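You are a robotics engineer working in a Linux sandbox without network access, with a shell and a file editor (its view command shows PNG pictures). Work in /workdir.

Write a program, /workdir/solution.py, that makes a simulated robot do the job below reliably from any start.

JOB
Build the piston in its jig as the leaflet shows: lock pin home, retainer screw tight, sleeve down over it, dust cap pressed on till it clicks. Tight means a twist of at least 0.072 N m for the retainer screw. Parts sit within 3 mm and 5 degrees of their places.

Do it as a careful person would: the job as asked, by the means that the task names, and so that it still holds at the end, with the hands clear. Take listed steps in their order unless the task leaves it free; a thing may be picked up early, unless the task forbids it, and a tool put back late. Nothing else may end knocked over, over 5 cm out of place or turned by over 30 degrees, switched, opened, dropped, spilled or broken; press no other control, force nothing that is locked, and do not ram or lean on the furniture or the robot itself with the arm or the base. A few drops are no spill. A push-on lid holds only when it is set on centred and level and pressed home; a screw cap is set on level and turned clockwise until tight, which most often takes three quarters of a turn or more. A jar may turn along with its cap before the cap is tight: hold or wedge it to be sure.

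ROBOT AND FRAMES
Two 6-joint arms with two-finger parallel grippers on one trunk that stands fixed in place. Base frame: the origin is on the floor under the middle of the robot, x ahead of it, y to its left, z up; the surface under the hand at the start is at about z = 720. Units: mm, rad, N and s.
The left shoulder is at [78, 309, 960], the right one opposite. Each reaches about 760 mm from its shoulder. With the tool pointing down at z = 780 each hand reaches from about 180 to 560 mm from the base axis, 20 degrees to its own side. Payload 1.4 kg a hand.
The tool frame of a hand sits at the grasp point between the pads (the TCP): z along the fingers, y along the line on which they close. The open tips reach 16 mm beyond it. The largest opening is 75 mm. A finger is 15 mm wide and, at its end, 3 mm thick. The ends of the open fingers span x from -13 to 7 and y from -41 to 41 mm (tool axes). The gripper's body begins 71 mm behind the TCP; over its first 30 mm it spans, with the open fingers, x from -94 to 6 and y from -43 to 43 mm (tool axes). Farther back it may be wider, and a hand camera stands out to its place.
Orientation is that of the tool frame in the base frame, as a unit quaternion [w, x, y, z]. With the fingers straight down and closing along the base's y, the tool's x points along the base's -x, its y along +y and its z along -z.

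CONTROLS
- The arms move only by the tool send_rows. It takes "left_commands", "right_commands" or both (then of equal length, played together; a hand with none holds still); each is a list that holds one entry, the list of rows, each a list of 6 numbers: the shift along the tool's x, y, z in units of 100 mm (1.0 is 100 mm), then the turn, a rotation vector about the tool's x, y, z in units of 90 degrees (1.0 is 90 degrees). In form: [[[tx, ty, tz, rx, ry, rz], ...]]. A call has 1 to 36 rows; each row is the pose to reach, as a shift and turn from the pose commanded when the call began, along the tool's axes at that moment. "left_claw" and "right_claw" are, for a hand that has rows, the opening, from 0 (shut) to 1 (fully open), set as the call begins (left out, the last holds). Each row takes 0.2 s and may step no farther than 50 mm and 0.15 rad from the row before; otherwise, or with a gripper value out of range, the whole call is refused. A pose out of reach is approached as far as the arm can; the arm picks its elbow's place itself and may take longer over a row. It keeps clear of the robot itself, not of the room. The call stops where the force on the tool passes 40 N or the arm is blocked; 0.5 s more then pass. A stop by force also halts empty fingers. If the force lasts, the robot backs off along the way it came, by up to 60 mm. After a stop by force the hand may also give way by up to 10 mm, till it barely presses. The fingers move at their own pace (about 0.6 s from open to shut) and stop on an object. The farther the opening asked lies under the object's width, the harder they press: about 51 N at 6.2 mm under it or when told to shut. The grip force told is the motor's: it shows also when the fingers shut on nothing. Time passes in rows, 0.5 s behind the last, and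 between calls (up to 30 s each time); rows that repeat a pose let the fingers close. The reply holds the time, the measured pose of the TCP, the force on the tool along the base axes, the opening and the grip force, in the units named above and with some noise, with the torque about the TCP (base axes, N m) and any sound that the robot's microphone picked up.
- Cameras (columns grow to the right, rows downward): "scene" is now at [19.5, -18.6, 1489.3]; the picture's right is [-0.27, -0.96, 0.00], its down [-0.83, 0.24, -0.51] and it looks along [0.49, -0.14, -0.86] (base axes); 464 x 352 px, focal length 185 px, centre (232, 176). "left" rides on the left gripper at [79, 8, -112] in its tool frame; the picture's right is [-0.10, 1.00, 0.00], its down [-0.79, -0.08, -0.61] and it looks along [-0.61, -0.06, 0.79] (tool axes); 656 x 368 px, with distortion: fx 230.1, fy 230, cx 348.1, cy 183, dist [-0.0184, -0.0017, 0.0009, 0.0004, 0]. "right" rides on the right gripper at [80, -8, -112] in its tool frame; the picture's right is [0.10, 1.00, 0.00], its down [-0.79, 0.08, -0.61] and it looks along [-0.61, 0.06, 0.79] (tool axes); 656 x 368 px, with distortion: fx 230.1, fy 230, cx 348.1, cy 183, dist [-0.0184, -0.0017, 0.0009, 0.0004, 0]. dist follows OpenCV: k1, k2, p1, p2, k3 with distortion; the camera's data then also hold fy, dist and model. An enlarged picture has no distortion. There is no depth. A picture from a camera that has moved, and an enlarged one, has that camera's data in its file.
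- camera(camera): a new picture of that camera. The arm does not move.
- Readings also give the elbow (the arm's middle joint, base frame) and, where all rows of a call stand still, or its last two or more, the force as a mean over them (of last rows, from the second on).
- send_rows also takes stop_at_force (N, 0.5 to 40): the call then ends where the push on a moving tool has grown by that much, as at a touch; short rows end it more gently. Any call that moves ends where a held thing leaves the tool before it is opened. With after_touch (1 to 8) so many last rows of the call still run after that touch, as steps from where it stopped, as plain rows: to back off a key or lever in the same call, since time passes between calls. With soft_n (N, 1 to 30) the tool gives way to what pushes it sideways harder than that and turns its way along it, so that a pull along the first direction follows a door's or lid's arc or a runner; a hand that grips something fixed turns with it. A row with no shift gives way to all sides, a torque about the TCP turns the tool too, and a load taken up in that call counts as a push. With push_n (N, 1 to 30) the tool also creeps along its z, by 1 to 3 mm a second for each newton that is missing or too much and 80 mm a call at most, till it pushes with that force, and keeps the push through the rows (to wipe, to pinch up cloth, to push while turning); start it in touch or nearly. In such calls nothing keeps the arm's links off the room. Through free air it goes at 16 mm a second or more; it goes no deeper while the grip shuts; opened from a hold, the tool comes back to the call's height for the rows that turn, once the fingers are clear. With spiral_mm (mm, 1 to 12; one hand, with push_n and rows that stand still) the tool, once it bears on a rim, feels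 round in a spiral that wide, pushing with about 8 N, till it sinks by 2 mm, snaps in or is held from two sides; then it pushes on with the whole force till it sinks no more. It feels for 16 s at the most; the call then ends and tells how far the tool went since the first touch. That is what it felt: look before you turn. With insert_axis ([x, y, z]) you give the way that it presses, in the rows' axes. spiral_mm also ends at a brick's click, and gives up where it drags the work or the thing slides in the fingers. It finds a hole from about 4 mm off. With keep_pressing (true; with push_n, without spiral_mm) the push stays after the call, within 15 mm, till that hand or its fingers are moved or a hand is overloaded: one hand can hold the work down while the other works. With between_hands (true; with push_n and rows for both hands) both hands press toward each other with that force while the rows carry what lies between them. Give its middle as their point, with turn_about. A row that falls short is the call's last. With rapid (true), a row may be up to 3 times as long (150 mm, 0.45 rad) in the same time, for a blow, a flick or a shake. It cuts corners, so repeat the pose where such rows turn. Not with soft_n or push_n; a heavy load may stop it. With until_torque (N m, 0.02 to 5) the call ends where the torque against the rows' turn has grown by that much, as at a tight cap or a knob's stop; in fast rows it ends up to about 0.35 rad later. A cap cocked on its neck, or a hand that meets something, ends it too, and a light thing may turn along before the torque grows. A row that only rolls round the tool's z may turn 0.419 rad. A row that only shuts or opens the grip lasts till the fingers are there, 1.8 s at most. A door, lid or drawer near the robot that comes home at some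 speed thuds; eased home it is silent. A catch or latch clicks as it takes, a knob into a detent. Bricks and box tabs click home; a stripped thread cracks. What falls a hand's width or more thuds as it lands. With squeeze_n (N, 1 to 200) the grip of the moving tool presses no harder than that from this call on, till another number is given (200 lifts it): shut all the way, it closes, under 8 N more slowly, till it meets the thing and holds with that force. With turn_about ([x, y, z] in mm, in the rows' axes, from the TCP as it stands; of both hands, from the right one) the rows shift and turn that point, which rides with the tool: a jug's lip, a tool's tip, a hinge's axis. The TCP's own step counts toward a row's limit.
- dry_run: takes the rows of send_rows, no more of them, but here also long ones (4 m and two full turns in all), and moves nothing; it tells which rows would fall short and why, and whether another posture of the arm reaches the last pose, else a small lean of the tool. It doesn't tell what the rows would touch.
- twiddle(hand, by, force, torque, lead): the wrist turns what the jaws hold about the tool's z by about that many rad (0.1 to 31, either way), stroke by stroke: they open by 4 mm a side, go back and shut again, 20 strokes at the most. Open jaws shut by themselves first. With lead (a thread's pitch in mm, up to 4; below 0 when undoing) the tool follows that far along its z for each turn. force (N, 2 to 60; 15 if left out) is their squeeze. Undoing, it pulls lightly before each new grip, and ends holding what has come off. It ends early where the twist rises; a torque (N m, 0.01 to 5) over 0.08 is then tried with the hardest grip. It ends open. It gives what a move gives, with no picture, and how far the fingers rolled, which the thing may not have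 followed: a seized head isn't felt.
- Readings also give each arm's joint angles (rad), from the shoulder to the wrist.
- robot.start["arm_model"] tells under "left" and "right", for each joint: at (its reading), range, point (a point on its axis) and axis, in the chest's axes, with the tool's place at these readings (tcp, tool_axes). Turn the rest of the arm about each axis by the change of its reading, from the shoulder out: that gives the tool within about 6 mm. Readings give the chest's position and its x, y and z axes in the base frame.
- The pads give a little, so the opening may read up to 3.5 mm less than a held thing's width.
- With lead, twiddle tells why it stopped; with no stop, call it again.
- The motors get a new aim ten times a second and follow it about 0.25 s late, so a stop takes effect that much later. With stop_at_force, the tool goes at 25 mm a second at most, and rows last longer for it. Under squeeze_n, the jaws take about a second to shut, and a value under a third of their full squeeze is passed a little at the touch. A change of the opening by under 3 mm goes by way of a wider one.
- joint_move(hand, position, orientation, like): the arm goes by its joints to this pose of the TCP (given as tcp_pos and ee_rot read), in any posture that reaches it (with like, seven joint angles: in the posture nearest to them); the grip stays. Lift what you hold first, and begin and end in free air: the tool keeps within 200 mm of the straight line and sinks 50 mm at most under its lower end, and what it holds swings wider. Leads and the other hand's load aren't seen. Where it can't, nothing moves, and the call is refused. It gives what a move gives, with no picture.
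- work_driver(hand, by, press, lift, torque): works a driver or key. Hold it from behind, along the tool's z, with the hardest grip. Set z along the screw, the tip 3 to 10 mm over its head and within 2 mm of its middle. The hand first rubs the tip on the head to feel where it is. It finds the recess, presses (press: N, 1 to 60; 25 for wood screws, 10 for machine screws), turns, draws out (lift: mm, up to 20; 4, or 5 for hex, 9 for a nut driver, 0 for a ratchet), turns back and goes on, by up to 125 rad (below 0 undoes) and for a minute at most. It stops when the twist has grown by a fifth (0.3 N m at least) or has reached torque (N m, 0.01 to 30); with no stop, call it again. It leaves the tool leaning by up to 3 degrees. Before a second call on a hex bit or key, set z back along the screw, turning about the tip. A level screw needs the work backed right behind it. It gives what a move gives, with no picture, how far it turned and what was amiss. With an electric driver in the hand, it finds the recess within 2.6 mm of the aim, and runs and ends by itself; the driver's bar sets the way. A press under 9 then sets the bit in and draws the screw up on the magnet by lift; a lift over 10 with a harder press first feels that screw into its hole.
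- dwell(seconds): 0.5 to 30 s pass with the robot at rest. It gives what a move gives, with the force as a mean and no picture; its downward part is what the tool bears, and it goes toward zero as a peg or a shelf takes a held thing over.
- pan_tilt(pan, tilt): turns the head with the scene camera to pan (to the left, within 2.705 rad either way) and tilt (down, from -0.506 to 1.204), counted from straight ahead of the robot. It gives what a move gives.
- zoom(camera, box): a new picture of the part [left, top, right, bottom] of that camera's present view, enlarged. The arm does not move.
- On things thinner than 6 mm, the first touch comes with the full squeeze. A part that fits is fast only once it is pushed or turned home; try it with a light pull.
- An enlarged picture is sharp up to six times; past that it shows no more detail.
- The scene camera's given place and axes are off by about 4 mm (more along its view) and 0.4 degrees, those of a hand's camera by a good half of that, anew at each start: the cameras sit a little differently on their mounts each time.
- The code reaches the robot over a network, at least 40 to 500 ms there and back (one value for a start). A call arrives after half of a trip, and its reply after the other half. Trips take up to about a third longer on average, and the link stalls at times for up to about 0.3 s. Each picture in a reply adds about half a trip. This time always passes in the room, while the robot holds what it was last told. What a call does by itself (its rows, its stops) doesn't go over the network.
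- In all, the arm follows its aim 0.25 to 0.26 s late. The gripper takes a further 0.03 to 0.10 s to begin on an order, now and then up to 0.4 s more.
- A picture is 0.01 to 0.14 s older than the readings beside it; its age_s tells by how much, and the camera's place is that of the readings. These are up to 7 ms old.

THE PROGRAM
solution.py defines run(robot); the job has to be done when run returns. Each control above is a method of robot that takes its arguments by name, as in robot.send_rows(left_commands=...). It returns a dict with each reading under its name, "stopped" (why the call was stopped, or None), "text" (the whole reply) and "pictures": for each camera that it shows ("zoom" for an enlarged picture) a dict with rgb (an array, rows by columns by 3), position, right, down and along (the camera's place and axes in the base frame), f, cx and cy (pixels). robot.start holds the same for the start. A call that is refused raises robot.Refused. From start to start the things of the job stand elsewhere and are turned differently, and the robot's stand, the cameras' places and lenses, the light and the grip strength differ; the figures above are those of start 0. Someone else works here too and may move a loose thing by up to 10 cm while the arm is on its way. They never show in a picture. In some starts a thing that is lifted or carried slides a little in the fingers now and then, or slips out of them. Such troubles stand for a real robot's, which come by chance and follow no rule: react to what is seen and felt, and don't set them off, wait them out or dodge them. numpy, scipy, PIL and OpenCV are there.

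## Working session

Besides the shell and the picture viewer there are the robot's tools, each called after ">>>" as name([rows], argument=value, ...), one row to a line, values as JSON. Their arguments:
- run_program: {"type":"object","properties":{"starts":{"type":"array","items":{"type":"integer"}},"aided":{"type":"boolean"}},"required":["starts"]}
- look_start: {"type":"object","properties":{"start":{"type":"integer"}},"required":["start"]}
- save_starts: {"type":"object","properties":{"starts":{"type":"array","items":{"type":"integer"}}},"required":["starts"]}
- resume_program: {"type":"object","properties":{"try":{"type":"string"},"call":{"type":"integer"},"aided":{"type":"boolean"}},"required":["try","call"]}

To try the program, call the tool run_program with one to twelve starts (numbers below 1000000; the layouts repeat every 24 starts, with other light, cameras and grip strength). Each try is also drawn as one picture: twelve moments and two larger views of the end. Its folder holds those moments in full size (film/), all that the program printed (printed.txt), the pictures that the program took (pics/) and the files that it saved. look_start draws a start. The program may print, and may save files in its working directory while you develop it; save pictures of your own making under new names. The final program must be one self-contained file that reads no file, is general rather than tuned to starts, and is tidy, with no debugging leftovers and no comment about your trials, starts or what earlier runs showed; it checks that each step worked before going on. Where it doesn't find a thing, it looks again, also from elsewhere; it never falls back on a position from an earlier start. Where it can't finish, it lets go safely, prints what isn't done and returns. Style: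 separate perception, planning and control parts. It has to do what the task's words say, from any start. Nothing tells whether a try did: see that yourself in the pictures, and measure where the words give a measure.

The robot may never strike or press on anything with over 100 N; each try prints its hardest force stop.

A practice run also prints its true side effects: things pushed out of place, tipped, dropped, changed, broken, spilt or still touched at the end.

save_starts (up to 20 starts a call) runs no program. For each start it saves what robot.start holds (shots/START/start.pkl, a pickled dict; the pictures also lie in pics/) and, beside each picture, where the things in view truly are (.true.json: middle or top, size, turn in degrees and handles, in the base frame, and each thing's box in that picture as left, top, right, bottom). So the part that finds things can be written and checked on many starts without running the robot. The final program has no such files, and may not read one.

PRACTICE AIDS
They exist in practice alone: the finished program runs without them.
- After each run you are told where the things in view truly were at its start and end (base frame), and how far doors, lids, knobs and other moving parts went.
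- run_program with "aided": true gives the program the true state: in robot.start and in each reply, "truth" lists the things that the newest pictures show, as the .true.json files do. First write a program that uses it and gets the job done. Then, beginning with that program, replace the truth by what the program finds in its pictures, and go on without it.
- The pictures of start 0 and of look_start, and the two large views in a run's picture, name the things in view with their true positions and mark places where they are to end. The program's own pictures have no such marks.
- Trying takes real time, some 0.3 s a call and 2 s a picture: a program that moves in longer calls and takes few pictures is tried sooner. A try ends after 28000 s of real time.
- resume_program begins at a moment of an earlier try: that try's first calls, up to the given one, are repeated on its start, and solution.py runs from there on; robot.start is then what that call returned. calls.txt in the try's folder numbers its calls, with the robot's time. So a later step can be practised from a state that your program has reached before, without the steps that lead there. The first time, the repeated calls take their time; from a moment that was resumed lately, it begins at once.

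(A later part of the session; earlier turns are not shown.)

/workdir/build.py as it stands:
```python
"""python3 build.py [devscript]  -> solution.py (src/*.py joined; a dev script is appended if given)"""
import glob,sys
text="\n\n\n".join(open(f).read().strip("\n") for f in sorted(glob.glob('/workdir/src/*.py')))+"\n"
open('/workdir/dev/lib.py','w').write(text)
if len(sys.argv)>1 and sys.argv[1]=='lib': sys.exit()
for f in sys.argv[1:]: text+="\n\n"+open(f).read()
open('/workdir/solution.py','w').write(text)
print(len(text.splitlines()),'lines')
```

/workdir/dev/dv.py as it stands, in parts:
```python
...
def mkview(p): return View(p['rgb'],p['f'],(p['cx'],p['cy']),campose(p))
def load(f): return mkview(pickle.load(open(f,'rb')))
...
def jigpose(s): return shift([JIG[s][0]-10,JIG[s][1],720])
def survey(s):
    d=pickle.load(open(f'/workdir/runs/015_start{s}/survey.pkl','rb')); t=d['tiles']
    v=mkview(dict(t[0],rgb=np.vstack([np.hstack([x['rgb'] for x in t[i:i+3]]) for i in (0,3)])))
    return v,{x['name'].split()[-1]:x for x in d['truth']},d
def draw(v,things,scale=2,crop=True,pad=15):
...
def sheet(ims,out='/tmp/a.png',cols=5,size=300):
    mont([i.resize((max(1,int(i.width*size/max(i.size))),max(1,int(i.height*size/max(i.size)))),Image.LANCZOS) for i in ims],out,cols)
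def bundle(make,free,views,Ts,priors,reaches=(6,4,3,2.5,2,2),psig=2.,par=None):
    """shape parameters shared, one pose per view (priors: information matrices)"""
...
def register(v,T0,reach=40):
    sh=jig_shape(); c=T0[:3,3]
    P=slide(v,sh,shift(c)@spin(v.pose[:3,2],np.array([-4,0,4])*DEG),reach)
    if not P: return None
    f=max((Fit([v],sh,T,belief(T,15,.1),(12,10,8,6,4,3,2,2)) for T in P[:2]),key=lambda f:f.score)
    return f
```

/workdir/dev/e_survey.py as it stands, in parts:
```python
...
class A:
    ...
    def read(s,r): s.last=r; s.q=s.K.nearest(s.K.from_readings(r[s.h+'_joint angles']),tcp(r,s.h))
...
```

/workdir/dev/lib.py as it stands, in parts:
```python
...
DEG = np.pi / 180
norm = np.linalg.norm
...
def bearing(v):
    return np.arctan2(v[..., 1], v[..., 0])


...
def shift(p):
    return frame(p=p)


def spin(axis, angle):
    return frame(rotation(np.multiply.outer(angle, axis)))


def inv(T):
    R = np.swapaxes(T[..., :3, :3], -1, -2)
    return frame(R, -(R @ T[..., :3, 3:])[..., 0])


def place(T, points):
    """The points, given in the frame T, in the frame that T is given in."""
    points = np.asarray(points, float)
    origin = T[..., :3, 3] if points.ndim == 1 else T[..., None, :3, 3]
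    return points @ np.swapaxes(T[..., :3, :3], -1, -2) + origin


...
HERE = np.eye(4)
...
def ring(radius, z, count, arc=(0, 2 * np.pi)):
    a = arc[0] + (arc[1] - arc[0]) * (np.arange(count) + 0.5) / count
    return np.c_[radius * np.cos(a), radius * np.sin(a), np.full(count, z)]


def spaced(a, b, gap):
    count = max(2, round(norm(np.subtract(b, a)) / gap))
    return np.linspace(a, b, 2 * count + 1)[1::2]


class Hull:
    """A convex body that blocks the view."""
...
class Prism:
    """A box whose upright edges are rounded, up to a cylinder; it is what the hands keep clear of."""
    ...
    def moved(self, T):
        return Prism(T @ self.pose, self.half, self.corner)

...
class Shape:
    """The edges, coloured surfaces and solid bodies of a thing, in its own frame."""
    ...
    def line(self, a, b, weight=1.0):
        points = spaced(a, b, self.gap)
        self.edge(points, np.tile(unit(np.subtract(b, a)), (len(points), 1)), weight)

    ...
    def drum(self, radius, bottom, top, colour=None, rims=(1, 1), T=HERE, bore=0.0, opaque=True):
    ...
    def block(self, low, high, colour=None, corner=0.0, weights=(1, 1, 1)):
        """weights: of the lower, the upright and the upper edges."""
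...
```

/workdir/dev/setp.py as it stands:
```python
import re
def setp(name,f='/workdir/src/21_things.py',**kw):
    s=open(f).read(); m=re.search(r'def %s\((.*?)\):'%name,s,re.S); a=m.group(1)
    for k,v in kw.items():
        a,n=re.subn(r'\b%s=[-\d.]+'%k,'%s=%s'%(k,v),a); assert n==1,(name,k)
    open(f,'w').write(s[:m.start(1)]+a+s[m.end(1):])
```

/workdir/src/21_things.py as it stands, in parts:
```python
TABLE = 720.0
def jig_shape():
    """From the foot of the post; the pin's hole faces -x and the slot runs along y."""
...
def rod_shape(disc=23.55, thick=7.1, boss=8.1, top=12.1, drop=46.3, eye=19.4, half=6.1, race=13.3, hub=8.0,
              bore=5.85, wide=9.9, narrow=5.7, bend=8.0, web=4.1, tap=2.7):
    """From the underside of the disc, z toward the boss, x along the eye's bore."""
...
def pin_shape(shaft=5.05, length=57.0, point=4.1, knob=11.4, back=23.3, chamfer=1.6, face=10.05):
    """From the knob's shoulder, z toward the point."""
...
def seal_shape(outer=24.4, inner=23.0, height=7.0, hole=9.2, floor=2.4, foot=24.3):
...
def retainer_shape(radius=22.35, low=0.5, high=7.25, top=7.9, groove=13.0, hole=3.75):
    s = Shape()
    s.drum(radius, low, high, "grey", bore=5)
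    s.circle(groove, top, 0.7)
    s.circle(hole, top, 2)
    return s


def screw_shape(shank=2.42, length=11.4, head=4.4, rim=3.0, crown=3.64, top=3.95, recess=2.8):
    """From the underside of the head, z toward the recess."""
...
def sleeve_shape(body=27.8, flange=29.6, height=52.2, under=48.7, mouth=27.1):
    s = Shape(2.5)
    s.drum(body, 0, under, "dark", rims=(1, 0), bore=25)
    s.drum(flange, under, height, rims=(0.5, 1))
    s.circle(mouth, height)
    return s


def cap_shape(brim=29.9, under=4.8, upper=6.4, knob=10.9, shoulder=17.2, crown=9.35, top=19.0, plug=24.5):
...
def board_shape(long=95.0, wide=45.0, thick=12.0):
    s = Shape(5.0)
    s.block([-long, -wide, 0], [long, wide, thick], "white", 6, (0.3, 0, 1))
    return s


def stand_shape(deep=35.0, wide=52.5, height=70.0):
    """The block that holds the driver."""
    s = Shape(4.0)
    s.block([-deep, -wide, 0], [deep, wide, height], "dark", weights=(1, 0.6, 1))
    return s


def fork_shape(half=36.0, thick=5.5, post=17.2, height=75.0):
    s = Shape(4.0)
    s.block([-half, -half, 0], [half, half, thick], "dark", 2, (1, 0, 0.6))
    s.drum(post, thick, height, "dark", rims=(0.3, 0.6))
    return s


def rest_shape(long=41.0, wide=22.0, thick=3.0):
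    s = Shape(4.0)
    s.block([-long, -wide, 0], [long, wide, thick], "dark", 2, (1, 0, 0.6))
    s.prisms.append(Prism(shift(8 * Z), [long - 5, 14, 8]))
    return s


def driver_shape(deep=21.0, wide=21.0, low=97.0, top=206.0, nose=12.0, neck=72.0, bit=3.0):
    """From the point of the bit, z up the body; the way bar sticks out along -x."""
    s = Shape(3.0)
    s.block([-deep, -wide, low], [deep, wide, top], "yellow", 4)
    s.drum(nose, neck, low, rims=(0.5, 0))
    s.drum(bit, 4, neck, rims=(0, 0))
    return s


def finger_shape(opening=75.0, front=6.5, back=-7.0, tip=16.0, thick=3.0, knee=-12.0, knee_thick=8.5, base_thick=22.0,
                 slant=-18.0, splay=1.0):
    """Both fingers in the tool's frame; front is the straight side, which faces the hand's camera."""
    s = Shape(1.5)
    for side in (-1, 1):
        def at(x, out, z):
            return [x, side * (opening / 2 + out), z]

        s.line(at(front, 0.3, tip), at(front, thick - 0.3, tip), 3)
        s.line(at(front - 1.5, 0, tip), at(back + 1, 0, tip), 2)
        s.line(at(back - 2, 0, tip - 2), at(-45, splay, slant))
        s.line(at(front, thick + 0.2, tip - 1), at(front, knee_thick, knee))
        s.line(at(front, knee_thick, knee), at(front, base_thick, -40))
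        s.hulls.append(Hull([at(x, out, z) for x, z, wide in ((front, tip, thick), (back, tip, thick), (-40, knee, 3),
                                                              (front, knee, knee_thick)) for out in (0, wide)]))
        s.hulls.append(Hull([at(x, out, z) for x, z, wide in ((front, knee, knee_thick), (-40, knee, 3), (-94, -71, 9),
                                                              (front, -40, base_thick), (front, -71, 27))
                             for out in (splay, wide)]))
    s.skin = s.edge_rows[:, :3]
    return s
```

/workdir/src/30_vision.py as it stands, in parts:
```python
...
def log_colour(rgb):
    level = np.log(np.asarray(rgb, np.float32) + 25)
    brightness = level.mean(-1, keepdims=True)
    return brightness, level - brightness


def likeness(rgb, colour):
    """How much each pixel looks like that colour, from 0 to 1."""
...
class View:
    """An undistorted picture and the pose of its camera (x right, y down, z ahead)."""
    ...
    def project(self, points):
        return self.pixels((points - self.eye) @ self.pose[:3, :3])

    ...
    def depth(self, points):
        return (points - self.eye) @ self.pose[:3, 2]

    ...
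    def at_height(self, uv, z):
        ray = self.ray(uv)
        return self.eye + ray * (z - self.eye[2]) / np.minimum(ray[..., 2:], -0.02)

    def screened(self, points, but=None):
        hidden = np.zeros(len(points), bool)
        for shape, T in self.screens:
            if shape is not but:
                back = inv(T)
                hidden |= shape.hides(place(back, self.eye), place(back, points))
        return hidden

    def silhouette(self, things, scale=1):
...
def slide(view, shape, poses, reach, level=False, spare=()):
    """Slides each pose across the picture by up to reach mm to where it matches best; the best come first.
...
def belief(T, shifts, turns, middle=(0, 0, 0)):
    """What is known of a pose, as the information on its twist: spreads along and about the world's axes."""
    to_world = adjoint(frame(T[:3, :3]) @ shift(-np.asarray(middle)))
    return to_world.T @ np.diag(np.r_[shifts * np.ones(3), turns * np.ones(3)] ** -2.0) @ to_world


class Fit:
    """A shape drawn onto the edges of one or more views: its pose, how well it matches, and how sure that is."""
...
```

View /tmp/a.png

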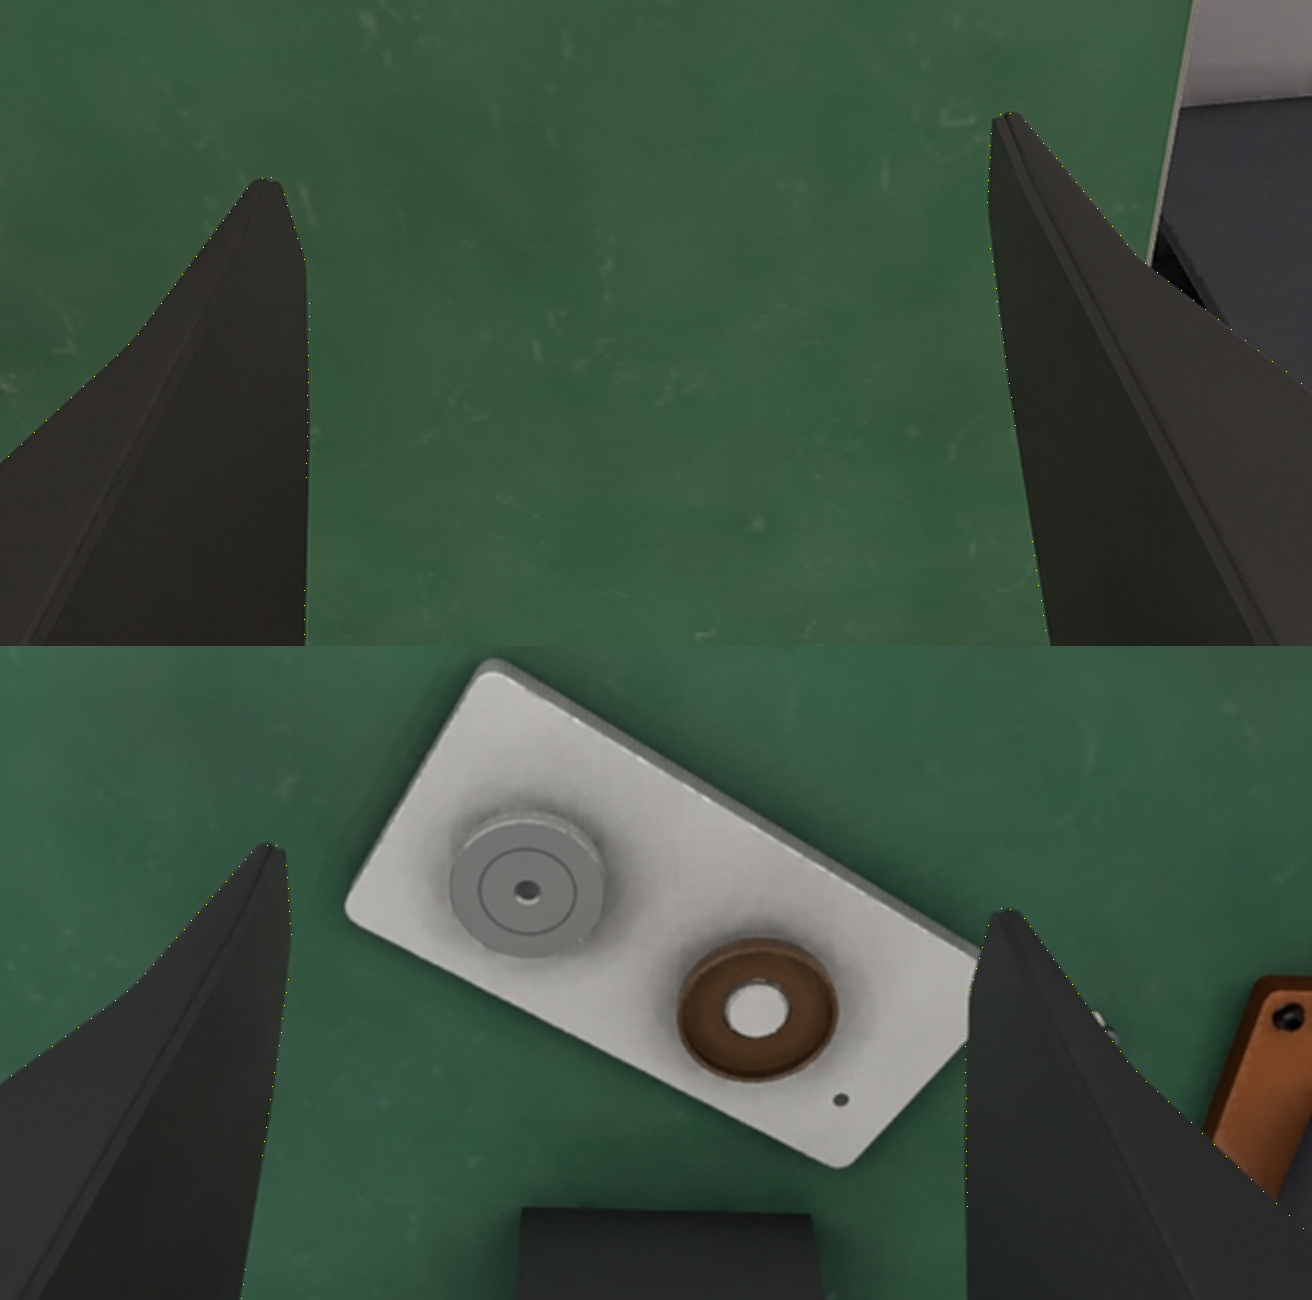

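```bash
cd /workdir/dev; python3 - <<'E'
from setp import setp
setp('finger_shape',front=6.6,back=-5.8,thick=2.6,knee=-10.7,knee_thick=7.5,base_thick=19.9,slant=-33.0)
s=open('/workdir/src/21_things.py').read()
a=s.index('def driver_shape'); b=s.index('def finger_shape')
s=s[:a]+'''def driver_shape(deep=20.0, wide=20.0, low=103.0, top=208.0, fillet=5.0, nose=12.0, neck=74.0, bit=3.0):
    """From the point of the bit, z up the body; the way bar sticks out along -x."""
    s = Shape(3.0)
    s.block([-deep, -wide, low], [deep, wide, top], "yellow", fillet, (0, 0, 0))
    s.hulls = []
    corners = [shift([x * (deep - fillet), y * (wide - fillet), 0]) for x in (-1, 1) for y in (-1, 1)]
    s.hulls.append(Hull(np.vstack([place(T, ring(fillet, z, 16)) for T in corners for z in (low + 1, top - 1)]), 0.15))
    s.walls += [(fillet, spaced(low + 6, top - 6, s.gap), T) for T in corners]
    for z, side in itertools.product((low + 1, top - 1), (-1, 1)):
        s.line([side * (deep - 1), 6 - wide, z], [side * (deep - 1), wide - 6, z], 1.5)
        s.line([6 - deep, side * (wide - 1), z], [deep - 6, side * (wide - 1), z], 1.5)
    s.drum(nose, neck + 8, low, rims=(0, 0))
    s.drum(bit, 6, neck, rims=(0, 0))
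    s.prisms.append(Prism(shift([-5, 0, 90]), [22, 5, 5]))
    return s


'''+s[b:]
open('/workdir/src/21_things.py','w').write(s)
E
cd ../src; cat > 23_parts.py <<'E'
class Kind:
    """What is known beforehand of a thing: its shape, its telling colour and the ways it can lie on the table."""

    def __init__(self, shape, colour, rests=(HERE,), turns=1, least=0.3):
        self.shape, self.colour, self.rests, self.least = shape, colour, rests, least
        self.turns = turns
        low, high = shape.skin.min(0), shape.skin.max(0)
        self.middle = (low + high) / 2
        self.radius = norm(shape.skin - self.middle, axis=1).max()

    def lying(self, rest, spot, headings):
        """Poses of the thing in that rest, with its middle over the spot."""
        middle = place(rest, self.middle) * [1, 1, 0]
        return shift([spot[0], spot[1], TABLE]) @ spin(Z, np.asarray(headings, float)) @ shift(-middle) @ rest

    def headings(self, rest):
        """The headings that have to be tried to find it in that rest; turns is its symmetry, 0 for a round thing."""
        if abs(rest[2, 2]) < 0.99:
            return np.arange(24) * np.pi / 12
        return np.arange(-180, 180, 8 * self.turns) * DEG / self.turns if self.turns else np.zeros(1)


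def on_side(height, rise, roll=0.0):
    return shift(height * Z) @ spin(Y, (90 - rise) * DEG) @ spin(Z, roll * DEG)


KINDS = {
    "jig": Kind(jig_shape(), "orange", least=0.4),
    "driver": Kind(driver_shape(), "yellow", [shift(18 * Z)], turns=4, least=0.2),
    "stand": Kind(stand_shape(), "dark", turns=2),
    "board": Kind(board_shape(), "white", turns=2),
    "fork": Kind(fork_shape(), "dark", turns=4),
    "rest": Kind(rest_shape(), "dark", turns=2),
    "cap": Kind(cap_shape(), "red", turns=0),
    "sleeve": Kind(sleeve_shape(), "dark", turns=0),
    "seal": Kind(seal_shape(), "brown", [shift(22 * Z), HERE], turns=0),
    "retainer": Kind(retainer_shape(), "grey", [shift(21 * Z), HERE], turns=0),
    "pin": Kind(pin_shape(), "red", [on_side(11.2, -6)], turns=0, least=0.2),
    "rod": Kind(rod_shape(), "metal", [on_side(23.5, 4.5, 90), on_side(22.8, 15), on_side(23.2, 9, 45),
                                       on_side(23.2, 9, -45)], turns=2, least=0.2),
    "screw": Kind(screw_shape(), "metal", [shift(11.7 * Z), on_side(4.35, 10)], turns=0, least=0.15),
}
FINGERS = finger_shape()


class Bench:
    """Where the things are believed to be."""

    def __init__(self):
        self.poses = {}
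        self.shapes = {name: kind.shape for name, kind in KINDS.items()}

    def add(self, name, shape, T):
        self.shapes[name], self.poses[name] = shape, T

    def middle(self, name):
        return place(self.poses[name], KINDS[name].middle)

    def things(self, but=()):
        return [(self.shapes[name], T) for name, T in self.poses.items() if name not in but]

    def prisms(self, but=()):
        return [prism.moved(T) for shape, T in self.things(but) for prism in shape.prisms]
E
cat > 31_find.py <<'E'
AREA = np.array([[170, -600], [800, 480]])


def coloured_spots(view, kind, spare):
    """Spots on the table where the thing's colour shows outside the things in spare, the richest first."""
    mask = np.uint8(likeness(cv2.GaussianBlur(view.rgb, (0, 0), 0.7), kind.colour) > (0.75 if kind.colour == "metal" else 0.5))
    mask &= 1 - cv2.dilate(view.silhouette(spare), np.ones((5, 5)))
    mask = cv2.morphologyEx(mask, cv2.MORPH_OPEN, np.ones((2, 2)))
    height = TABLE + place(kind.rests[0], kind.middle)[2]
    points = view.at_height(np.argwhere(mask)[:, ::-1], height)
    points = points[((points[:, :2] > AREA[0]) & (points[:, :2] < AREA[1])).all(1)]
    areas = (view.depth(points) / view.focal) ** 2
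    spots = []
    while len(points) and len(spots) < 12:
        cells = np.unique(points[:, :2] // kind.radius, axis=0, return_inverse=True)[1]
        spot = points[cells == np.bincount(cells, areas).argmax()].mean(0)
        for _ in range(3):
            near = norm(points - spot, axis=1) < 1.1 * kind.radius
            spot = points[near].mean(0)
        if areas[near].sum() > 0.08 * kind.radius ** 2:
            spots.append(spot)
        points, areas = points[~near], areas[~near]
    return spots


def settle_on(view, kind, poses, reach, spare=(), height=1.5):
    """The best fit of a thing that lies near one of the poses, or None."""
    middle = place(poses[0], kind.middle)
    view = view.around(middle, kind.radius + reach + 10)
    best = None
    if view is not None:
        for T in slide(view, kind.shape, poses, reach, True, spare)[:4]:
            lean = 0.012 if abs(T[2, 2]) > 0.99 else 0.12
            fit = Fit([view], kind.shape, T, belief(T, np.array([8, 8, height]), np.array([lean, lean, 0.15]), kind.middle))
            if best is None or fit.score > best.score:
                best = fit
    return best


def find(view, kind, spare):
    """The places in a view where a thing may lie, as fits, the likeliest first."""
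    fits = []
    for spot in coloured_spots(view, kind, spare):
        for rest in kind.rests:
            poses = kind.lying(rest, spot, kind.headings(rest))
            fits.append(settle_on(view, kind, poses, max(8, 0.7 * kind.radius), spare))
    distinct = []
    for fit in sorted(filter(None, fits), key=lambda f: -f.score):
        middle = place(fit.pose, kind.middle)
        if fit.score > kind.least and all(norm(middle - place(f.pose, kind.middle)) > 15 for f in distinct):
            distinct.append(fit)
    return distinct


def find_leaflet(view):
    """The leaflet as a block that leans on its lower edge, and its pose; None if it is not in the picture."""
    brightness, hue = log_colour(view.rgb)
    paper = np.uint8((brightness[..., 0] > np.log(115)) & (norm(hue, axis=2) < 0.2))
    paper = cv2.morphologyEx(paper, cv2.MORPH_CLOSE, np.ones((5, 5)))
    for outline in sorted(cv2.findContours(paper, cv2.RETR_EXTERNAL, cv2.CHAIN_APPROX_NONE)[0], key=cv2.contourArea)[:-5:-1]:
        corners = view.at_height(cv2.approxPolyDP(cv2.convexHull(outline), 4, True)[:, 0], TABLE)
        for a, b in sorted(zip(corners, np.roll(corners, 1, 0)), key=lambda side: side[0][0] + side[1][0]):
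            if abs(a[1] - b[1]) > max(220, 2 * abs(a[0] - b[0])):
                if min(a[0], b[0]) < 550:
                    break
                half = norm(a - b) / 2 + 10
                shape = Shape(30)
                shape.block([-6, -half, -5], [40, half, 300])
                heading = bearing(np.cross((a - b) * np.sign(a[1] - b[1]), Z))
                return shape, shift((a + b) / 2) @ spin(Z, heading) @ spin(Y, 0.1)
    return None
E
python3 - <<'E'
s=open('/workdir/src/30_vision.py').read()
s=s.replace('''    def screened(self, points, but=None):''','''    def around(self, point, radius):
        """The part of the picture that shows a ball; None if it is out of sight."""
        uv, half = self.project(point), radius * self.focal / max(self.depth(point), radius)
        low, high = np.maximum(uv - half, 0).astype(int), np.minimum(uv + half, self.size).astype(int)
        if self.depth(point) < 30 or (high - low).min() < 16:
            return None
        part = View(self.rgb[low[1]:high[1], low[0]:high[0]], self.focal, self.centre + 0.5 - low, self.pose)
        part.screens = [(shape, T) for shape, T in self.screens if part.silhouette([(shape, T)], 4).any()]
        return part

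    def screened(self, points, but=None):''')
open('/workdir/src/30_vision.py','w').write(s)
E
cd ..; python3 build.py lib; cd dev; cat > t1.py <<'E'
from dv import *
import sys
D=pickle.load(open('posed.pkl','rb')); V=[]
for s,p,C,e in D['screwdriver']:
    v=mkview(p); v.pose=C; V.append(v)
Ts=[shift([600,-200,738])]*len(V)
for s in range(0,12,2):
    v,tr,d=survey(s); f=register(v,jigpose(s)); v.pose=jigpose(s)@inv(f.pose)@v.pose; V.append(v); Ts.append(jigpose(s)@shift([80,-250,18]))
for v,T in zip(V,Ts): v.screens=[(stand_shape(),shift([*T[:2,3],720]))]
par,Tn=bundle(driver_shape,['deep','wide','low','top','fillet','nose'],V,Ts,[belief(T,(1.5,1.5,.3),.01,(0,0,150)) for T in Ts],(10,8,6,4,3,2,2))
print(np.array([place(inv(a)@b,[0,0,150]) for a,b in zip(Ts,Tn)]).T)
sheet([draw(V[i],[(driver_shape(**par),Tn[i])],3) for i in (0,2,3,5,7,8)],cols=6,size=300)
E
python3 t1.py
```

```text
driver_shape deep=19.79, wide=20.65, low=103.00, top=208.21, fillet=3.05, nose=12.57 
  sd [0.27 0.14 2.   0.31 0.58 0.46] edges [0.27 0.4  0.38 0.29 0.16 0.31 0.27 0.8  0.73 0.73 0.74 0.74 0.8 ]
[[ -0.11   0.15   0.2   -0.74  -0.16  -0.37   0.49  -1.44  -1.69  -1.52  -1.74  -1.59  -1.08]
 [  1.5    2.45   0.23   1.85  -0.05   1.08  -0.72  -0.4    0.13   0.42   0.37  -0.08  -0.35]
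 [150.01 150.16 150.01 150.06 150.04 150.04 150.03 149.95 149.93 149.93 149.91 149.94 149.97]]
```

View /tmp/a.png

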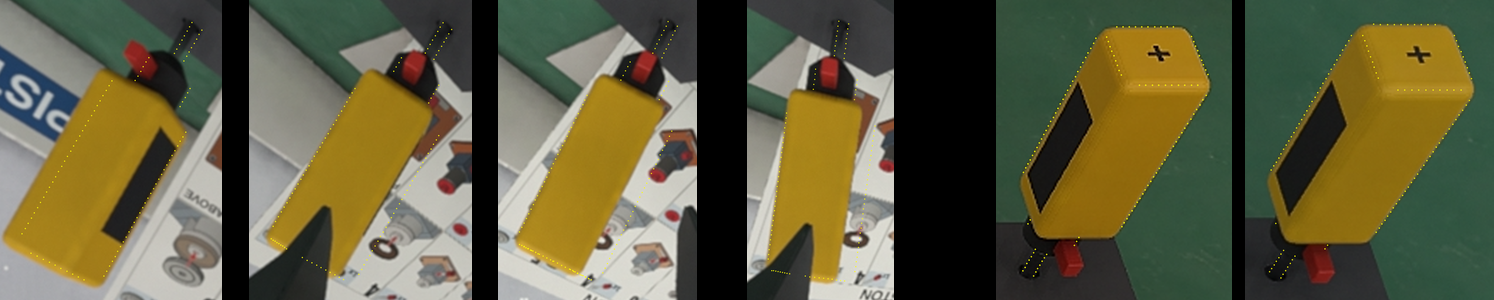

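```bash
cd /workdir; ls; ls src dev runs; wc -l src/*.py
```

```text
build.py
dev
pics
runs
shots
solution.py
src
start0
dev:
__pycache__
a1.pkl
a1.py
a2.pkl
a2.py
a3.pkl
a3.py
a4.py
a5.py
a6.py
a7.py
a8.py
calib.py
dv.py
e_base.py
e_ilc.py
e_ilc2.py
e_survey.py
ex.py
jigm.py
kin.py
lib.py
mont.py
parts.py
posed.pkl
setp.py
t1.py
t2.py
t3.py
vis.py

runs:
002_start1
003_start1
005_start4
006_start4
007_start10
007_start4
007_start6
008_start4
009_start4
010_start4
011_start4
012_start1
012_start3
012_start7
013_start4
013_start7
014_start4
015_start0
015_start1
015_start10
015_start11
015_start2
015_start3
015_start4
015_start5
015_start6
015_start7
015_start8
015_start9

src:
00_head.py
10_geometry.py
20_shapes.py
21_things.py
22_kinematics.py
23_parts.py
30_vision.py
31_find.py
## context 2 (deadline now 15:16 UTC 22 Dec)
src/*.py = final-form pieces; `python3 build.py [dev script]` joins them into solution.py (and dev/lib.py). Closed-form IK in src/22_kinematics.py.
ILC test (runs 013/014): approach of 20 mm in 8 rows with all joints moving >=0.8 deg repeats to ~0.5 mm/axis (0.1-0.2 deg per joint); twist/reversal do not help -> tap, check depth, retry.
   15 src/00_head.py
  101 src/10_geometry.py
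  119 src/20_shapes.py
  164 src/21_things.py
   77 src/22_kinematics.py
   63 src/23_parts.py
  238 src/30_vision.py
   71 src/31_find.py
  848 total
```

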